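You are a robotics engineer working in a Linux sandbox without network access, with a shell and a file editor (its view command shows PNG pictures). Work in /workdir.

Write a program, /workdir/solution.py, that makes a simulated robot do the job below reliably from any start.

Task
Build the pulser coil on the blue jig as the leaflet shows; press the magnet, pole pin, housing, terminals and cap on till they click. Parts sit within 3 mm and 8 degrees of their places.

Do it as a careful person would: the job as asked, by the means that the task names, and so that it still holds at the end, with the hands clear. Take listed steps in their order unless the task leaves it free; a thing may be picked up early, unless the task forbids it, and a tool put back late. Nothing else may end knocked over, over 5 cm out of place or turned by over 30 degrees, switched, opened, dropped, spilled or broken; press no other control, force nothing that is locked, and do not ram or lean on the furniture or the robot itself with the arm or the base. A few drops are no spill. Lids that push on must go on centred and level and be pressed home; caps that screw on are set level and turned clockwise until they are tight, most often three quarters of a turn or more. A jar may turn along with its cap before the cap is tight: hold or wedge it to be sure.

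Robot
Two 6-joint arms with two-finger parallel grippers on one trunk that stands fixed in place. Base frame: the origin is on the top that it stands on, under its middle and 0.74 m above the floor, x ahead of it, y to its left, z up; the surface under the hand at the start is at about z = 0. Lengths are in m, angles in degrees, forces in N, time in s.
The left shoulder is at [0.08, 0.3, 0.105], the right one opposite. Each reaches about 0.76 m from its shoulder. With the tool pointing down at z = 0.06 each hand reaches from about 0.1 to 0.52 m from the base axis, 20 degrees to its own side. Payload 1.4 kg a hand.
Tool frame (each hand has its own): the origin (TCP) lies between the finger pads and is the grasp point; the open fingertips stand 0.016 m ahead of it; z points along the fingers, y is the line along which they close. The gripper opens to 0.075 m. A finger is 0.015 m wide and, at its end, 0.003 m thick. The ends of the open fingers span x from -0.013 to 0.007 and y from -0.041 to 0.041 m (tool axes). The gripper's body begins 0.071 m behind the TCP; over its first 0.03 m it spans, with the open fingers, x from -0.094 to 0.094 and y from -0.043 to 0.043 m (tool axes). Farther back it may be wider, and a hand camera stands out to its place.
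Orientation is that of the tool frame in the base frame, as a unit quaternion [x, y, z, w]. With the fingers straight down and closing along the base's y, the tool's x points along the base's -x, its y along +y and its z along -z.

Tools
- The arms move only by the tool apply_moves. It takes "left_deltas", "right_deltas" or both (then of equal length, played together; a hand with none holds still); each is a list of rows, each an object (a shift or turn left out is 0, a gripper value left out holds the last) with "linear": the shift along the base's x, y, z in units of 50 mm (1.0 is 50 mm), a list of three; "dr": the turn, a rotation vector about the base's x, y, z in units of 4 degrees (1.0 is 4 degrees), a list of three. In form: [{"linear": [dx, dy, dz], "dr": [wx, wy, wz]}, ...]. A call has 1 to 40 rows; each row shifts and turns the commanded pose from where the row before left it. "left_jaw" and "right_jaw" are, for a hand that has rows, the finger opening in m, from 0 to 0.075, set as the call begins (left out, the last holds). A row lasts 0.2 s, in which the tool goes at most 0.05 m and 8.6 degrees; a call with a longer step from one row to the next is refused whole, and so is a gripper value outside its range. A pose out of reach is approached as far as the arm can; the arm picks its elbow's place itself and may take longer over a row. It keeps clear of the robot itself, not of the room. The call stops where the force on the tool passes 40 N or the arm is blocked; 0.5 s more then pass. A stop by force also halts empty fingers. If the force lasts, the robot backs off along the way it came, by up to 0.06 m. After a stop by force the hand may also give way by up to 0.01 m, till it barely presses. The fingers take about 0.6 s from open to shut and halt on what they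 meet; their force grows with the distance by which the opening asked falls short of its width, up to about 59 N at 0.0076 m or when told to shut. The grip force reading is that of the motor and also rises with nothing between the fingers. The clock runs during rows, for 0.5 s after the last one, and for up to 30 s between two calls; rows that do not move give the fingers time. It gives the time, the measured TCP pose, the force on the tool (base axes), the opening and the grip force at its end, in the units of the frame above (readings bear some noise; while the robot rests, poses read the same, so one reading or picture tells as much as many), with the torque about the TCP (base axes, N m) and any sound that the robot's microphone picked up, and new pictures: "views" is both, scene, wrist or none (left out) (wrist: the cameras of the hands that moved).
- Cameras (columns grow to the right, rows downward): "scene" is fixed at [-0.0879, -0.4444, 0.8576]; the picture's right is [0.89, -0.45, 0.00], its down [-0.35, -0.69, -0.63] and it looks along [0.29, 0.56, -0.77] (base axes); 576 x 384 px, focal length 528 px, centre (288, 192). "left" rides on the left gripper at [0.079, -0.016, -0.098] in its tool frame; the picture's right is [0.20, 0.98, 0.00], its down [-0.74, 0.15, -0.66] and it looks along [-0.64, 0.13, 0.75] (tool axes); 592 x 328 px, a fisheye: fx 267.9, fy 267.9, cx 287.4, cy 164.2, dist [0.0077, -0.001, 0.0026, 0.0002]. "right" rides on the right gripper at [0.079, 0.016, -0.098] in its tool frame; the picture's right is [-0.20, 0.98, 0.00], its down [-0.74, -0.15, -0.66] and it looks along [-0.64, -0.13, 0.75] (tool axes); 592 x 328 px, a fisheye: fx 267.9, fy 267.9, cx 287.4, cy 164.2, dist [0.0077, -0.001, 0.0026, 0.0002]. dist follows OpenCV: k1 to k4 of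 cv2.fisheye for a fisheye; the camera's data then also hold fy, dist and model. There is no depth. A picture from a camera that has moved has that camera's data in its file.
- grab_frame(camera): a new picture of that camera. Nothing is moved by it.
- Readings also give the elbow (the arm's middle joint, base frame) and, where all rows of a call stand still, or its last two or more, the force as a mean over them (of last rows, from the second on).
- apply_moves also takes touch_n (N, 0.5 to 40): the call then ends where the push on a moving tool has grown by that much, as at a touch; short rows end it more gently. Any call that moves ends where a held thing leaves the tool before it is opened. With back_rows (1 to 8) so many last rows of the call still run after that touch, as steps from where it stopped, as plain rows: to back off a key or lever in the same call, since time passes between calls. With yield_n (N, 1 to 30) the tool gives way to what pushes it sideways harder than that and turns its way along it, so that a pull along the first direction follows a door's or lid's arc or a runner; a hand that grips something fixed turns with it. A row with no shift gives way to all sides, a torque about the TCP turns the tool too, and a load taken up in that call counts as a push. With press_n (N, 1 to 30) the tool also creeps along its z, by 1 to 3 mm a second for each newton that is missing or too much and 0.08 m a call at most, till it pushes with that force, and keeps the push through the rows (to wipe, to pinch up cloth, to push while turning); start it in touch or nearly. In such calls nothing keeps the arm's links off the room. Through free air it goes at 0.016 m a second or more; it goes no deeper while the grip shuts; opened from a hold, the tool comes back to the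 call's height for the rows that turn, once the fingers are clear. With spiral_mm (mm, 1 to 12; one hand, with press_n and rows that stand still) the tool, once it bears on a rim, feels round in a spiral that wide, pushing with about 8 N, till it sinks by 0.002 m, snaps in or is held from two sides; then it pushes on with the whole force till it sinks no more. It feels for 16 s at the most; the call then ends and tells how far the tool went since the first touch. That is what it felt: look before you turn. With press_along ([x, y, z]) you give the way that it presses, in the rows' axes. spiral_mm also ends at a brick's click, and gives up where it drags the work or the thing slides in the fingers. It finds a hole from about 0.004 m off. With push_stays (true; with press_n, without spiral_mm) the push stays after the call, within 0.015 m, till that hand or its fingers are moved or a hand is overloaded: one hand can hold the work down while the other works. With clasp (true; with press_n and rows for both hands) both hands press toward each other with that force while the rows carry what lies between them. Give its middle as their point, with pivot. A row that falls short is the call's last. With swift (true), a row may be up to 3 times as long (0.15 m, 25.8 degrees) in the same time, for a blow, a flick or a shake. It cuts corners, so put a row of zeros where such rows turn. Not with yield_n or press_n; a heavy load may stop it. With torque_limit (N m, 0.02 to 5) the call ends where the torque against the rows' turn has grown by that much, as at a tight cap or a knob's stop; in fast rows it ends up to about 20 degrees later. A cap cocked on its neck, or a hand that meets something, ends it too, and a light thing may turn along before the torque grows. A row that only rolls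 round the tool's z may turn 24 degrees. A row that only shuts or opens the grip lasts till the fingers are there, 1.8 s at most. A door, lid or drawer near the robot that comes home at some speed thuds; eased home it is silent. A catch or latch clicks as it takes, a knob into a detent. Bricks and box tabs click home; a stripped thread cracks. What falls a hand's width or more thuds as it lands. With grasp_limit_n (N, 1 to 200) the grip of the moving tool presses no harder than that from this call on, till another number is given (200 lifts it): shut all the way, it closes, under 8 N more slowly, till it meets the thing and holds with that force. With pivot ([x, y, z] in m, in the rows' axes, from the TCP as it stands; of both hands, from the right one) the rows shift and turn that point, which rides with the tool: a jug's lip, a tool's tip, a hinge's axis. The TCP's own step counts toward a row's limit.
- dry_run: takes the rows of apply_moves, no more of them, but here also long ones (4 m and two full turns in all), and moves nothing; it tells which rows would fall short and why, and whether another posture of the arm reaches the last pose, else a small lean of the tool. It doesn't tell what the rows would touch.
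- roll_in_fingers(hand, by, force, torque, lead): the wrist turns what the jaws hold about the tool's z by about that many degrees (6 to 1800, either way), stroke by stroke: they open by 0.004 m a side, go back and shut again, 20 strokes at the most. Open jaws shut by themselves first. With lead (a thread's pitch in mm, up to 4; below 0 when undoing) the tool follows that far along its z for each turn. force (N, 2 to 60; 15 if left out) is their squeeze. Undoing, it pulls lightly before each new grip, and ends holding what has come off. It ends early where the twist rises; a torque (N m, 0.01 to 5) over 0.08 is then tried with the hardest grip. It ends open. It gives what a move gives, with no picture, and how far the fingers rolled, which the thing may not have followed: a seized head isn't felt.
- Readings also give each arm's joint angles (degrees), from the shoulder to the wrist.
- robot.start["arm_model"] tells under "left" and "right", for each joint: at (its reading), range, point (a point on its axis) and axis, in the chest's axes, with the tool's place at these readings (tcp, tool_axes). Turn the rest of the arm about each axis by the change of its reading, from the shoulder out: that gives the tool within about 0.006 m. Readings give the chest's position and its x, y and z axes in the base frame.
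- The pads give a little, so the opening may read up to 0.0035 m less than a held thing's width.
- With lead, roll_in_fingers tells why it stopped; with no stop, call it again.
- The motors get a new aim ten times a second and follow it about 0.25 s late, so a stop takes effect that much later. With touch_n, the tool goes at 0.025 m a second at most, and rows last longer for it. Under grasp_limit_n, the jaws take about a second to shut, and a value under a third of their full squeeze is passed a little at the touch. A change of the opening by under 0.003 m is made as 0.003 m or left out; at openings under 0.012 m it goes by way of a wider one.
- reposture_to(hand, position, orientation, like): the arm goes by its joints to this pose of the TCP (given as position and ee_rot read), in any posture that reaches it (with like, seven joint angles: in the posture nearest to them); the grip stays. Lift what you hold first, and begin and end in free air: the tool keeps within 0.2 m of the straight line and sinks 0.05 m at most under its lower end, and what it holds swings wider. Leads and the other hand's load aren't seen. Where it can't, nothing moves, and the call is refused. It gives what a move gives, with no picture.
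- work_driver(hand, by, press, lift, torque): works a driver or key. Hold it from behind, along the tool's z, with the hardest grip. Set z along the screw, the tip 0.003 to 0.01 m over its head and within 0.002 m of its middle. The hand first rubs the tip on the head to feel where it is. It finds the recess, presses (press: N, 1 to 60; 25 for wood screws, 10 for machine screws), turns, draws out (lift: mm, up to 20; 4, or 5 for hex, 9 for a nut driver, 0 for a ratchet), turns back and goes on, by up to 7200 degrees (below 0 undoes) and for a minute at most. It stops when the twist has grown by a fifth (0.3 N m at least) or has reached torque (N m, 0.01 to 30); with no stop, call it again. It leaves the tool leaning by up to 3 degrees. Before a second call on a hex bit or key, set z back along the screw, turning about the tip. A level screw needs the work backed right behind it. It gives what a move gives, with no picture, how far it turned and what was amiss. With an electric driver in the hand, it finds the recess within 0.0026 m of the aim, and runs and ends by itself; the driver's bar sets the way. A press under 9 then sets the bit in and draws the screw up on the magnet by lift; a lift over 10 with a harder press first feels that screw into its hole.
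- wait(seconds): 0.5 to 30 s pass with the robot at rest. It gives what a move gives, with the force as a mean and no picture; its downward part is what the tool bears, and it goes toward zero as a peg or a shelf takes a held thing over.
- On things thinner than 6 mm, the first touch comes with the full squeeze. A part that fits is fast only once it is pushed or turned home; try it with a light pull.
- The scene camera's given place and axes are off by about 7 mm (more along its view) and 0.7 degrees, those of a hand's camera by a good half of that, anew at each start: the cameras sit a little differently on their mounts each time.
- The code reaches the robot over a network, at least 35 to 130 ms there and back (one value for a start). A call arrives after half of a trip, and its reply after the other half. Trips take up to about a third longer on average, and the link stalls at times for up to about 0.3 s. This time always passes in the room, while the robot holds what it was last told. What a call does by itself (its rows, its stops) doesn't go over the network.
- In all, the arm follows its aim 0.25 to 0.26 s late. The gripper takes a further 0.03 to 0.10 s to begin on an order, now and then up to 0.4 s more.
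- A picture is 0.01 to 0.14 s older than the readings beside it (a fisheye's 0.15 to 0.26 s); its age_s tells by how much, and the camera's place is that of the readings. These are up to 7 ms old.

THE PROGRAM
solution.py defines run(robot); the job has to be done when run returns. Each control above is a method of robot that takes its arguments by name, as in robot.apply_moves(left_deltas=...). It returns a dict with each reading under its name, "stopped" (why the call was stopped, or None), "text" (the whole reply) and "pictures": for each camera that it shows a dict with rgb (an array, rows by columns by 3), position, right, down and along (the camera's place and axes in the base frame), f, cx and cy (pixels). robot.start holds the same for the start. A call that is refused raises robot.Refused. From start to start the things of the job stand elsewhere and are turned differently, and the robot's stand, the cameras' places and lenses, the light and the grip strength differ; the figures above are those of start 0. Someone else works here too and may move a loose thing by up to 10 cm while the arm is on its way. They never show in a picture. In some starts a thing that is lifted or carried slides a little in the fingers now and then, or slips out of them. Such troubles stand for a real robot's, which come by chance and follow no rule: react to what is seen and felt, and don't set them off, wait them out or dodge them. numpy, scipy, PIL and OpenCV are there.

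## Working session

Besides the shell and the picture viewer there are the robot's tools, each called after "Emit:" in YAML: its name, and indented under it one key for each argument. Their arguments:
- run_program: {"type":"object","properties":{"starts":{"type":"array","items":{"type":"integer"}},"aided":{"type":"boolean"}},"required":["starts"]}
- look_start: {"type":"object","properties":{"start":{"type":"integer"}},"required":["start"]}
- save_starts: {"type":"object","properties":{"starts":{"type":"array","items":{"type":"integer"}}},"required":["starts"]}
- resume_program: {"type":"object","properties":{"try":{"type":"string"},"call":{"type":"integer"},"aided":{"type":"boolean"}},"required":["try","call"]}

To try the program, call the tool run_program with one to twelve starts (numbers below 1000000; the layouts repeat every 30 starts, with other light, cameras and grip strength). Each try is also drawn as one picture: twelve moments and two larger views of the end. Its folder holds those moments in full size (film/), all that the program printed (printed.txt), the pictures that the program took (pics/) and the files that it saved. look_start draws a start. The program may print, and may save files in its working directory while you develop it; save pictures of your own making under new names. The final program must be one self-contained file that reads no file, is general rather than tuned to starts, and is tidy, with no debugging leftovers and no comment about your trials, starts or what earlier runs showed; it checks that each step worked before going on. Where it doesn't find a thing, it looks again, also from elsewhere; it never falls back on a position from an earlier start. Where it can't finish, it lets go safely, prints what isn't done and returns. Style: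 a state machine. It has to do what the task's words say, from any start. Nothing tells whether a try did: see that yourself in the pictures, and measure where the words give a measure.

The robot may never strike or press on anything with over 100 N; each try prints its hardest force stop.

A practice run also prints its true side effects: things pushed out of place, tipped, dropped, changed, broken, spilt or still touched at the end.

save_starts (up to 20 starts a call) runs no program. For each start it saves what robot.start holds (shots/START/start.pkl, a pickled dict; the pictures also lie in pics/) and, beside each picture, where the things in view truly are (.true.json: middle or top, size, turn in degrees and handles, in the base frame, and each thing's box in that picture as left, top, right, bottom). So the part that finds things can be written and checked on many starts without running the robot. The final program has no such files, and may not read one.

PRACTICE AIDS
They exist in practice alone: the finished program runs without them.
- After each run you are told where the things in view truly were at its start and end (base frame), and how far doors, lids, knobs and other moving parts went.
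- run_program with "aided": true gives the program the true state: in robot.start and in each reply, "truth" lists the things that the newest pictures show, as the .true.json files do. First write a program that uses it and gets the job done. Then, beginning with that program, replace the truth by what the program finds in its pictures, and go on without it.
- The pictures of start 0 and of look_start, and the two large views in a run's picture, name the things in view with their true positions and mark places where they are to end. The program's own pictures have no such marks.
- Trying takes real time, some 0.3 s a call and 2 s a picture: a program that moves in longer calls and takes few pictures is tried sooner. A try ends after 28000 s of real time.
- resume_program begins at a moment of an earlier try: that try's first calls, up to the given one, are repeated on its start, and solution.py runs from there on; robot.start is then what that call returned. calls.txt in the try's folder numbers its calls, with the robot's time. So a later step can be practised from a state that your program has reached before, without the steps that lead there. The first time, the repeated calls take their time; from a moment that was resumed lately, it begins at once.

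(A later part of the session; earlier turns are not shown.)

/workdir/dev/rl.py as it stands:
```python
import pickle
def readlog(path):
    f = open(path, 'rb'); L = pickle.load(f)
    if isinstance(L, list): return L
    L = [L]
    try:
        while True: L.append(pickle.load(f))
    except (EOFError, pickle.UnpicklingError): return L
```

View /workdir/tmp/a.png

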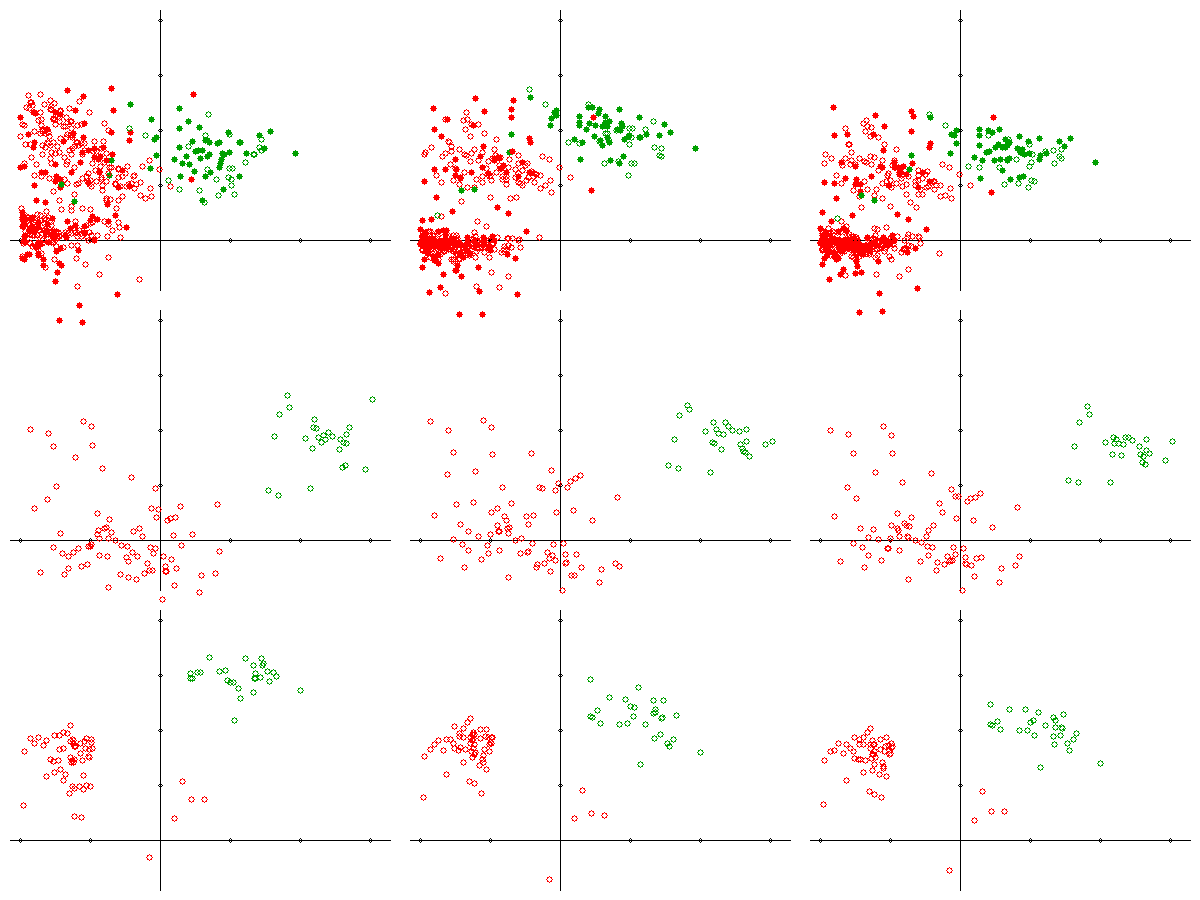

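```bash
cd /workdir && dev/q 018_start79 110 142 "bracket"; dev/tr 018_start79 115 128; echo; grep -h "floor" runs/018_*/dbg.txt runs/015_*/dbg.txt | tr -s ' ' | sed 's/.*tips \[ *//; s/\].*//' | awk '{m=$1<$2?$1:$2; printf "%.1f\n", m}' | sort -n | tr '\n' ' '
```

```text
[110] lead magnet 0.19 [86 78 5] t0
[110] == GRASP magnet
[112] plan right at [429.5 -9.4 4.8] t0 lean 0 heading -240 24 cost 3.64 risk 0.03 seat heading 31
[114] magnet ok 0.62 at [84.9 79.1 4.8] t0.0 true [87 76 5] 0
[120] magnet ok 0.62 at [84.9 79.2 4.8] t0.0 true [87 76 5] 0
[123] floor True tips [4.7 5.2] [0.1 1 4.3] 7.00
[127] grip 12.60 42.1 
[127] == CARRY magnet
[129] magnet ok 0.59 at [-5.5 5.4 42.1] t0.9 true [-6 4 45] 1
[129] magnet ok 0.63 at [-6.3 5 43.6] t0.9 true [-6 4 45] 1
[132] lowered off [-4.5 4.4 2] F6.1
[133] magnet ok 0.78 at [-6.4 3 32.4] t0.6 true [-6 2 33] 0
[133] == INSERT magnet
[138] lowered off [-0.1 0.2 4.4] F5.6
[139] magnet ok 0.60 at [-1.2 -0.4 32.5] t0.4 true [-1 -1 33] 0
[142] lowered off [0.6 -0.2 3.5] F3.9
115 r cmd [-0.4  0.1 -9. ] 4 went [ 1.   1.9 -3.7] F [ 0.5 -0.5 -1. ] w 24.0 t 193.7
116 r cmd [-0.1  0.6 -1.1] 2 went [-0.3 -0.3 -2.2] F [ 0.5 -0.7 -0.1] w 24.0 t 194.7
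117 r cmd [0.1 0.8 0.6] 2 went [-0.5  1.   0. ] F [-0.5 -0.3  0.8] w 24.0 t 195.7
118 r cmd [ 0.5 -0.1  0.6] 2 went [ 0.   0.1 -0.1] F [-0.5 -1.2  0.4] w 24.0 t 196.8
119 r cmd [ 0.7 -0.2 -4.2] 2 went [ 1.4  0.3 -1.4] F [ 0.3  0.8 -0.4] w 24.0 t 197.8
121 r cmd [-0.7 -0.2 -3.8] 2 went [-0.4 -1.7 -5.8] F [1.2 0.8 1.3] w 24.0 t 199.0
122 r cmd [-0.4  1.1  0.9] 2 went [-1.5  1.5  0. ] F [ 1.2  0.9 -0.3] w 24.0 t 200.1
123 r cmd [ 0.   0.  -8.5] 5 went [ 0.2 -0.1 -0.5] F [0.1 1.  4.3] w 23.9 t 201.7
124 r cmd [ 0.   0.  12.6] 4 went [1.  1.3 5.6] F [-2.8 -3.3  0.3] w 24.0 t 203.3
125 r cmd [-0.  -1.2 -3.3] 2 went [ 0.2 -1.5 -4.2] F [ 0.5 -0.2  1. ] w 24.0 t 204.3
126 r cmd [0. 0. 0.] 7 went [-1.   0.4  0.3] F [-1.1 -0.6  0.6] w 12.6 t 206.7
127 r cmd [-0.7 -0.4 19.3] 4 went [-1.2 -0.4 13.5] F [-2.2 -3.9 -1.3] w 12.6 t 208.2
128 r cmd [-88.4 -73.1  23.1] 17 went [-89.4 -73.7  26.6] F [ 0.5 -0.1 -0.2] w 12.6 t 212.3

-1.7 -1.3 -0.8 -0.8 -0.6 -0.4 -0.4 -0.3 -0.2 -0.1 0.0 0.3 0.3 0.3 0.4 0.4 0.4 0.4 0.4 0.5 0.6 0.6 0.7 0.7 0.7 0.7 0.7 0.7 0.7 0.7 0.9 0.9 0.9 0.9 0.9 1.0 1.0 1.0 1.0 1.1 1.2 1.2 1.3 1.3 1.3 1.4 1.4 1.4 1.4 1.5 1.5 1.5 1.5 1.7 1.7 1.7 1.7 1.8 1.8 1.8 1.9 1.9 2.0 2.1 2.2 2.2 2.2 2.2 2.3 2.3 2.3 2.4 2.4 2.5 2.7 2.8 2.8 2.9 3.0 3.0 3.0 3.0 3.1 3.2 3.3 3.3 3.6 3.8 4.2 4.2 4.2 4.5 4.5 4.5 4.7 4.7 4.9 4.9 5.0 5.8 6.0 6.5 6.6 6.9 7.8 8.2 8.7 9.6 10.0 10.0 10.1 10.4 10.4 11.0 11.1 11.6 13.5 15.2 19.4 21.1 21.2 22.3 25.1 73.3 74.8 78.6 83.3 
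```

```bash
cd /workdir && dev/s 018_start64; dev/s 018_start71; dev/s 018_start75
```

```text
0:FIND_JIG bracket 0:CALIBRATE bracket 26:SURVEY 63:I bracket 70:G 85:C 89:N 96:P 101:I magnet 108! the right arm was stopped 110:SURVEY 148:I magnet 165:G 188:C 194:N 203:P 208:I pole pin 229! the left arm was stopped 229:I pole pin 239:I pole pin 239! it isn't in sight 239:SURVEY 277:I pole pin 287:G 307:C 312:N 321:P 327:I bobbin 333:G 352:C 359:N 378:P 383:I housing 389:G 403:C 407:N 493! it doesn't go into its seat 495:D 505:I housing 514:G 531:C 535:N 576:P 583:I terminal 589:G 613:C 620:N 627:P 634:I terminal 640:G 666:C 673:N 686:P 692:I cap 698:G 717:C 723:N 763:P 771:FINISH 
0:FIND_JIG bracket 0:CALIBRATE bracket 26:SURVEY 63:I bracket 69:G 81:C 85:N 92:P 97:I magnet 104:G 125:C 130:N 137:P 142:I pole pin 148:G 169:C 175:N 186:P 192:I bobbin 198:G 217:C 223:N 230:P 235:I housing 242:G 258:C 262:N 276:P 282:I terminal 289:G 312:C 318:N 328:P 334:I terminal 341:G 364:C 369:N 389:P 395:I cap 401:G 423:C 430:N 450:P 455:N 506:P 511:N 511! it doesn't go into its seat 513:D 519:I cap 528:G 550:C 555:N 591:P 596:FINISH 
0:FIND_JIG bracket 0:CALIBRATE bracket 26:SURVEY 63:I bracket 70:G 83:C 87:N 94:P 99:I magnet 108:G 129:C 135:N 201! it doesn't go into its seat 203:D 212:I magnet 222:G 244:C 250:N 265:P 270:I pole pin 277:G 302! the left arm was stopped 306:I pole pin 313:G 318! the right arm was stopped 318:I pole pin 329:G 352:C 358:N 362:P 368:I bobbin 375! the left arm was stopped 377:SURVEY 412:I bobbin 425:G 447:C 453:N 464:P 469:I housing 475:G 490:C 494:N 512:P 519:I terminal 526:G 550:C 557:N 568:P 574:I terminal 580:G 603:C 610:N 621:P 627:I cap 634:G 652:C 658:N 670:P 675:FINISH 
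```

```bash
cd /workdir && dev/q 018_start64 389 450 "bracket\|bobbin"; dev/q 018_start64 560 583 "bracket\|bobbin"; dev/q 018_start74 379 444 "bracket\|bobbin"
```

```text
[389] lead housing 0.13 [133 -149 15] t0
[389] == GRASP housing
[391] plan right at [416.5 -188 15.2] t0 lean -10 heading 17 55 cost 2.29 risk 0.02 seat heading 1
[393] housing ok 0.65 at [133.3 -148.8 15] t0.6 true [131 -150 15] 0
[399] housing ok 0.59 at [133.3 -148.7 15] t0.7 true [131 -150 15] 0
[403] grip 44.40 43.3 
[403] == CARRY housing
[405] housing ok 0.75 at [-1.5 0.8 74.9] t0.0 true [-1 1 76] 1
[405] housing ok 0.75 at [-1.4 0.8 74.9] t0.0 true [-1 1 76] 1
[407] housing ok 0.74 at [-0.5 0.3 69.4] t0.2 true [-1 1 70] 1
[407] == INSERT housing
[411] lowered off [1.2 -0.3 25.4] F3.9
[412] housing ok 0.73 at [-0.8 -0.1 63.2] t0.9 true [-1 0 64] 0
[416] lowered off [-0.3 0.9 24.9] F3.6
[420] lowered off [-0.6 -0.1 25.3] F3.7
[433] lowered off [1.1 0.3 4.5] F4.8
[436] lowered off [0.4 -0.1 4.6] F2.9
[437] housing ok 0.77 at [-1 -0.1 42.7] t0.3 true [-1 0 44] 1
[441] lowered off [-0.5 0.4 5] F2.3
[445] lowered off [-1 0.9 4.9] F2.7
[448] lowered off [-0.8 -0.2 4.9] F4.1
[561] lowered off [0.7 0.1 4.9] F3.3
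[565] lowered off [-0 0.4 5.1] F3.
[566] housing ok 0.75 at [0 -0.3 42.8] t0.3 true [0 0 43] 1
[570] lowered off [-0.3 0.3 5.7] F-0.3
[576] lowered off [-0.6 0.6 0.9] F2.9
[576] == PRESS housing
[577] push 10 off [-0.3 -0.2 0.5] F7.9
[578] push 17 off [-0.3 -0.2 0.1] F12.9
[579] ## heard: snap
[579] push 23 off [-0.2 -0.4 -0.6] F19.7
[580] push 1 off [-0.8 1.2 0.3] F-1.6
[580] == RELEASE housing
[582] == CHECK housing
[583] housing ok 0.67 at [0.1 0 38] t0.6 true [0 0 38] 0
[583] == INSPECT terminal
[379] grip 28.70 43.3 
[379] == CARRY housing
[381] housing ok 0.55 at [-0.9 1.9 70.9] t1.7 true [-2 3 70] 1
[381] housing ok 0.55 at [-0.9 2.1 70.5] t1.8 true [-2 3 70] 1
[383] housing ok 0.58 at [1 0.5 69] t0.8 true [0 2 69] 0
[383] == INSERT housing
[391] lowered off [-0.9 0.3 6.2] F4.7
[392] housing ok 0.55 at [0.4 -0.7 43.8] t0.8 true [0 -0 43] 1
[394] lowered off [1.2 -0.4 8.9] F4.3
[397] lowered off [0.7 0 8.4] F3.4
[400] lowered off [-0.3 -0.3 9] F4.4
[403] lowered off [0.3 0.3 9] F4.2
[404] housing ok 0.53 at [0.6 -0.8 45.4] t0.3 true [0 1 44] 2
[407] lowered off [0.5 0.9 7.4] F3.5
[410] lowered off [-0.7 1.2 7.8] F6.4
[413] lowered off [-0.7 0.6 9.2] F5.7
[416] lowered off [-0 -0.9 9.1] F6.1
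[417] housing ok 0.58 at [-0.8 -1.5 46.7] t0.4 true [-2 -0 46] 2
[421] lowered off [0.4 0.1 6.8] F6.1
[424] lowered off [1.5 -0.1 7.1] F3.2
[427] lowered off [1.6 3.3 8.8] F4.9
[430] lowered off [-0.2 1.6 6.9] F6.2
[431] housing ok 0.63 at [0.9 -0.5 44.5] t0.1 true [0 1 44] 2
[434] lowered off [-0 0.8 6.4] F7.3
[437] lowered off [-0.5 0.4 2.4] F6.2
[437] == PRESS housing
[438] push 10 off [-1.3 0.6 1.4] F9.6
[439] push 17 off [-1.4 0.9 0.8] F14.6
[440] ## heard: snap
[440] push 23 off [-1.1 1.3 -0.9] F22.1
[441] push 1 off [-0.6 -0.3 0.9] F0.5
[441] == RELEASE housing
[443] == CHECK housing
[444] housing ok 0.60 at [0.3 -0.7 38.1] t0.0 true [0 -0 38] 0
[444] == INSPECT terminal
```

```bash
cd /workdir && dev/q 018_start71 423 470 "bracket\|bobbin\|housing"; dev/q 018_start71 550 596 "bracket\|bobbin\|housing"; dev/q 018_start64 717 771 "bracket\|bobbin\|housing"
```

```text
[423] grip 12.20 41.1 
[423] == CARRY cap
[425] cap ok 0.85 at [8.8 3.2 75.3] t0.4 true [9 1 75] 0
[425] cap ok 0.87 at [8.9 1.9 74.3] t0.4 true [9 1 75] 0
[429] lowered off [8.6 0.8 0.4] F4.8
[430] cap ok 0.65 at [8.6 4.5 62.7] t0.9 true [9 -0 60] 1
[430] == INSERT cap
[435] lowered off [1.7 -0 4.8] F4.3
[436] cap ok 0.72 at [2.4 1.2 65.1] t1.1 true [3 -3 62] 2
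[438] lowered off [-4.9 -2.3 6.7] F4.6
[439] cap ok 0.67 at [-5 -2.4 67.5] t0.6 true [-5 -7 65] 2
[441] lowered off [-4.2 0.2 6.4] F3.5
[442] cap ok 0.75 at [-4.9 -1.7 67.3] t0.9 true [-5 -6 65] 2
[445] lowered off [0.7 -3.2 6.5] F3.7
[446] cap ok 0.77 at [0.5 -4.4 67.1] t0.6 true [1 -9 65] 3
[449] lowered off [1.2 0.2 5.1] F4.2
[450] cap ok 0.65 at [0.8 -1.6 65.5] t0.3 true [1 -6 63] 2
[450] == PRESS cap
[451] push 10 off [6.7 3.8 1.6] F8.9
[452] push 17 off [6.7 4.3 1.4] F16.4
[453] push 23 off [5.8 5 0.8] F20.2
[454] push 29 off [4.1 6.8 -4.2] F24.6
[455] push 1 off [6.4 3.2 0.8] F1.3
[455] == INSERT cap
[458] lowered off [6 3 0.9] F4.
[459] cap ok 0.75 at [7.9 2.9 61.7] t1.5 true [8 -2 60] 0
[461] lowered off [0.2 3 5.3] F3.8
[462] cap ok 0.82 at [0.3 2.7 66.1] t0.6 true [1 -2 64] 1
[465] lowered off [-7.4 -0.3 6.3] F5.
[466] cap ok 0.68 at [-7.5 -1.5 67] t1.0 true [-7 -6 65] 2
[468] lowered off [-5.6 -0.2 6.1] F4.7
[469] cap ok 0.70 at [-6.7 -1.5 66.9] t1.6 true [-6 -6 65] 3
[550] grip 12.20 44.5 
[550] == CARRY cap
[552] cap ok 0.80 at [-6.6 0.6 80.7] t0.2 true [-7 3 78] 1
[552] cap ok 0.81 at [-6.5 1.3 79.8] t0.2 true [-7 3 78] 1
[554] lowered off [-5.7 1 6] F6.
[555] cap ok 0.68 at [-5.5 0.6 64.3] t1.4 true [-6 2 64] 1
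[555] == INSERT cap
[562] lowered off [0.4 -0.9 0.8] F5.8
[563] cap ok 0.80 at [1.2 -1.9 61.5] t0.4 true [0 -1 61] 1
[566] lowered off [0.5 -0.8 0.7] F5.2
[567] cap ok 0.73 at [1.2 -1.6 61.5] t0.1 true [1 -1 61] 0
[569] lowered off [1.3 0.2 3.7] F4.8
[570] cap ok 0.64 at [2.1 -0.7 64.2] t0.2 true [2 -0 64] 0
[574] lowered off [0.3 -0.4 0.7] F5.3
[575] cap ok 0.75 at [1.3 -1.2 61.4] t0.1 true [1 -0 61] 0
[578] lowered off [0.1 0.2 1] F4.8
[579] cap ok 0.77 at [1.1 -0.6 61.5] t0.2 true [1 -0 61] 0
[582] lowered off [0.4 0 0.7] F3.9
[583] cap ok 0.73 at [1.2 -0.1 61.4] t0.3 true [1 1 61] 0
[586] lowered off [0.8 2.1 3.4] F5.3
[587] cap ok 0.66 at [2.4 1.7 64.2] t0.3 true [2 3 64] 0
[590] lowered off [0.1 -0.7 0.5] F5.6
[591] cap ok 0.71 at [0.6 -0.1 61.3] t0.2 true [0 1 61] 0
[591] == PRESS cap
[592] ## heard: snap
[592] push 10 off [-0.4 -1 -0.6] F8.
[593] push 1 off [0.5 -1.9 -0.6] F1.5
[593] == RELEASE cap
[595] == CHECK cap
[596] cap ok 0.59 at [0.9 0.1 60.4] t0.0 true [1 -0 60] 0
[596] == FINISH
[717] grip 12.20 41.9 
[717] == CARRY cap
[719] cap ok 0.79 at [-1.8 -1.6 83.2] t0.6 true [-3 2 80] 1
[719] cap ok 0.81 at [-1.8 -0.9 82.2] t0.6 true [-3 2 80] 1
[722] lowered off [-3.8 -0 5.8] F5.
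[723] cap ok 0.41 at [-2.7 0.8 64.4] t0.8 true [-4 2 64] 1
[723] == INSERT cap
[730] lowered off [0.3 0.1 3.5] F5.3
[731] cap ok 0.53 at [0.8 1 64.6] t0.3 true [-1 2 64] 2
[736] lowered off [-1 0 3.5] F3.5
[737] cap ok 0.50 at [0.7 0.5 64.4] t0.3 true [-1 2 64] 2
[740] lowered off [0.5 1.1 7.5] F0.5
[741] cap ok 0.52 at [2.8 0.7 68.2] t0.3 true [1 2 67] 2
[749] lowered off [1.3 -1 0.9] F4.9
[750] cap ok 0.49 at [2 -0.9 61.7] t0.2 true [0 1 61] 2
[752] lowered off [1.8 1.2 7.3] F0.3
[753] cap ok 0.57 at [4.1 1.2 68.5] t0.3 true [2 3 68] 2
[758] lowered off [-0.6 -0.3 1] F3.8
[759] cap ok 0.48 at [1.5 -1 61.9] t0.5 true [0 1 61] 2
[762] lowered off [-1.1 0.9 3.9] F2.9
[763] cap ok 0.45 at [0.4 1.3 64.7] t0.1 true [-1 3 64] 2
[763] == PRESS cap
[764] push 10 off [-0.9 0.7 3.5] F7.4
[765] push 17 off [-1.3 0.7 2.9] F15.
[766] push 23 off [-1.7 0.9 2.9] F20.
[767] push 29 off [-2.6 -0.5 1] F25.4
[768] ## heard: snap
[768] push 1 off [-0.5 -1.8 0.9] F-1.9
[768] == RELEASE cap
[770] == CHECK cap
[771] cap ok 0.60 at [1.4 -0.4 60.4] t0.0 true [0 1 60] 0
[771] == FINISH
```

```bash
cd /workdir && dev/tr 018_start64 734 759; echo; dev/tr 018_start71 428 446
```

```text
734 r cmd [ 0.   0.  -2.8] 2 went [ 0.8  0.  -1.5] F [-0.1  0.1  0.5] w 12.2 t 994.4
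735 r cmd [ 0.  0. -2.] 2 went [-1.  -0.5 -2.5] F [2.  1.5 1.6] w 12.2 t 995.4
736 r cmd [ 0.  0. -2.] 2 went [-0.4 -0.2 -0.6] F [0.5 0.3 3.5] w 12.2 t 996.4
738 r cmd [ 0.8  0.1 10.4] 5 went [1.9 0.4 6.4] F [-0.9 -0.2  0.1] w 12.2 t 998.2
739 r cmd [ 0.   0.  -4.6] 3 went [ 0.5 -0.1 -1.6] F [-1.4 -1.1 -0.8] w 12.2 t 999.4
740 r cmd [ 0.  0. -2.] 2 went [-1.   0.8 -0.8] F [0.2 1.1 0.5] w 12.2 t 1000.4
742 r cmd [ 0.  -0.5  7.2] 4 went [ 0.4 -1.1  3.2] F [-1.3 -0.4 -0.3] w 12.2 t 1002.1
743 r cmd [ 0.   0.  -4.4] 3 went [-0.5 -0.1 -2.1] F [-0.3 -1.8 -0.4] w 12.2 t 1003.4
744 r cmd [ 0.   0.  -2.1] 2 went [ 0.1 -0.1 -1.8] F [1.6 1.  0.4] w 12.2 t 1004.4
745 r cmd [ 0.  0. -2.] 2 went [ 0.4  0.  -1.7] F [-0.2 -1.4  1. ] w 12.2 t 1005.4
746 r cmd [ 0.  0. -2.] 2 went [-0.1 -0.3 -1.6] F [-0.4  0.4  0.3] w 12.2 t 1006.3
747 r cmd [ 0.  0. -2.] 2 went [-0.3 -0.4 -1.7] F [-1.   0.2  0.7] w 12.2 t 1007.3
748 r cmd [ 0.  0. -2.] 2 went [-0.1  0.5 -0.9] F [-0.1  0.   3.5] w 12.2 t 1008.3
749 r cmd [ 0.  0. -2.] 2 went [ 0.4 -0.3 -0.1] F [0.3 0.5 4.9] w 12.2 t 1009.3
751 r cmd [ 0.3  1.8 13.2] 6 went [1.  2.  7.4] F [-0.9 -0.7 -0.4] w 12.2 t 1011.3
752 r cmd [ 0.   0.  -3.6] 2 went [ 0.4  0.1 -0.6] F [ 0.6 -0.1  0.3] w 12.2 t 1012.3
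754 r cmd [-2.3 -0.2  6.7] 4 went [-2.2 -0.5  2. ] F [-0.5 -0.1  0.5] w 12.2 t 1014.0
755 r cmd [ 0.   0.  -5.3] 3 went [ 0.4  0.5 -2.4] F [ 0.7 -0.4  0.3] w 12.2 t 1015.1
756 r cmd [ 0.   0.  -2.4] 2 went [-0.7 -0.8 -3.2] F [-0.1 -0.9  0.1] w 12.2 t 1016.1
757 r cmd [ 0.   0.  -3.2] 2 went [-0.5 -0.5 -2.8] F [1.4 0.7 1.7] w 12.2 t 1017.1
758 r cmd [ 0.   0.  -2.8] 2 went [ 0.1  0.  -0.3] F [0.6 0.  3.8] w 12.2 t 1018.1

428 l cmd [ 0.  0. -2.] 2 went [ 0.8 -0.6 -4.1] F [ 0.3 -0.3  3.2] w 12.2 t 606.2
429 l cmd [ 0.  0. -3.] 2 went [-0.4 -0.3 -0.1] F [0.5 1.  4.8] w 12.2 t 607.2
431 l cmd [-7.  -3.3 10.9] 6 went [-4.1 -2.4  2.8] F [ 2.2 -0.7  0.6] w 12.2 t 609.3
432 l cmd [-3.5 -1.1 -0.1] 2 went [-2.3  0.   0.3] F [1.6 0.3 2.3] w 12.2 t 610.3
433 l cmd [-1.6 -1.  -0.5] 2 went [-0.2 -0.3 -0.2] F [1.  0.5 1.3] w 12.2 t 611.3
434 l cmd [-1.4 -0.7 -0.3] 2 went [-0.8 -0.2  0.6] F [1.8 0.6 1.2] w 12.2 t 612.3
435 l cmd [ 0.   0.  -6.6] 4 went [ 0.7 -0.6 -0.8] F [0.5 1.1 4.3] w 12.2 t 613.6
437 l cmd [-1.9 -1.3  9.9] 5 went [-7.2 -3.4  3.3] F [-1.7  1.8 -0.1] w 12.2 t 615.5
438 l cmd [ 0.   0.  -7.4] 4 went [ 0.6  0.1 -0.8] F [2.5 0.6 4.6] w 12.2 t 616.8
440 l cmd [4.  0.9 7.5] 5 went [0.5 1.8 0.2] F [-0.6  0.1  0.2] w 12.2 t 618.8
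441 l cmd [ 0.   0.  -8.1] 5 went [ 0.5 -0.3 -0.5] F [0.3 0.6 3.5] w 12.2 t 620.4
443 l cmd [4.7 0.4 8. ] 6 went [ 3.8 -1.4  0.6] F [-1.   1.4 -1. ] w 12.2 t 622.5
444 l cmd [ 0.   0.  -7.9] 4 went [ 1.7 -1.1 -0.9] F [0.3 1.2 5.3] w 12.2 t 623.9
445 l cmd [ 0.  0. -2.] 2 went [-0.1  0.  -0.1] F [0.2 0.3 3.7] w 12.2 t 624.9
```

```bash
cd /workdir && dev/q 018_start79 478 530 "bracket\|bobbin\|housing"; dev/tr 018_start79 489 499 | cut -c1-100; python3 dev/pe.py close,cap 018_start79 014_start49;  python3 dev/show.py 018_start79 $(dev/q 018_start79 484 520 | grep "cap ok" | sed 's/^\[\([0-9]*\)\].*/\1/' | tr '\n' ',' | sed 's/,$//') 70
```

```text
[478] terminal ok 0.64 at [1.5 -15.3 58.3] t0.0 true [0 -15 59] 0
[478] == INSPECT cap
[484] lead cap 0.37 [1 68 6] t0
[484] == GRASP cap
[486] plan right at [344.1 -19.2 5.8] t0 lean 0 heading 59 24 cost 5.47 risk 2.49 seat heading -269
[488] cap ok 0.76 at [1.3 67.1 5.9] t0.0 true [0 63 13] 1
[494] cap ok 0.78 at [1.6 67 5.9] t0.0 true [0 63 13] 1
[499] !!! setback the fingers don't get down beside it
[499] == RECOVER cap
[500] == INSPECT cap
[506] lead cap 0.42 [-1 68 6] t0
[506] == GRASP cap
[508] plan right at [342.3 -19.1 5.8] t0 lean 0 heading -270 24 cost 5.48 risk 1.41 seat heading -269
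[510] cap ok 0.73 at [-1.3 67.9 5.9] t0.0 true [0 63 13] 1
[515] cap ok 0.70 at [-1.3 68 5.9] t0.0 true [0 63 13] 1
[522] grip 12.10 41.5 
[522] == CARRY cap
[524] cap ok 0.62 at [-5.4 -1 72.5] t0.4 true [-6 -4 79] 1
[524] cap ok 0.72 at [-5.3 -3.5 76] t0.4 true [-6 -4 79] 1
[527] lowered off [-5.7 -1.9 0.9] F7.6
[528] cap ok 0.82 at [-4.7 -3.9 63.5] t0.4 true [-6 -6 69] 0
[528] == INSERT cap
489 r cmd [ 1.6 -1.7 -9.1] 4 went [ 1.9 -0.9 -4.6] F [-0.2 -0.3  3.5] w 24.0 t 744.8
490 r cmd [-0.1  1.4 -1.7] 2 went [-0.4  0.4  0. ] F [ 0.2 -1.   3.7] w 24.0 t 745.9
491 r cmd [ 0.2  1.1 -1.8] 2 went [-0.6  0.3  0.1] F [-1.1 -0.7  4.9] w 24.0 t 746.9
492 r cmd [ 0.7  0.9 -2.1] 2 went [ 0.3 -0.1  0. ] F [-1.4 -1.4  4.3] w 24.0 t 747.9
493 r cmd [  0.6   1.2 -11.7] 3 went [ 0.4 -0.4 -0.6] F [-0.6 -0.9  9.5] w 24.0 t 749.2
495 r cmd [  0.7   1.2 -10.9] 4 went [ 0.   0.  -0.4] F [-1.   1.2 13.5] w 23.9 t 750.8
496 r cmd [  0.7   1.2 -11.1] 4 went [-0.4  0.4 -0.7] F [-0.9  1.  19.1] w 23.9 t 752.2
497 r cmd [  1.    0.9 -10.9] 4 went [ 0.  -0.1 -0.5] F [-1.5  0.6 22.6] w 23.9 t 753.7
498 r cmd [  0.9   0.9 -10.8] 4 went [ 0.1 -0.4 -0.7] F [-2.2  1.3 27.2] w 23.8 t 755.1
499 r cmd [  0.8   1.2 -10.3] 4 went [ 0.2  0.4 -0.4] F [-3.   0.3 29. ] w 23.8 t 756.5
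79 6s !!['0:33']cap 33 [ 0.  5. -7.] t0/1 | !!['0:39']cap 39 [-1.  4. -7.] t0/1 | cap 37 | cap 41
49 4s !!['0:43']cap 43 [ 1.  1. -4.] t0/1
```

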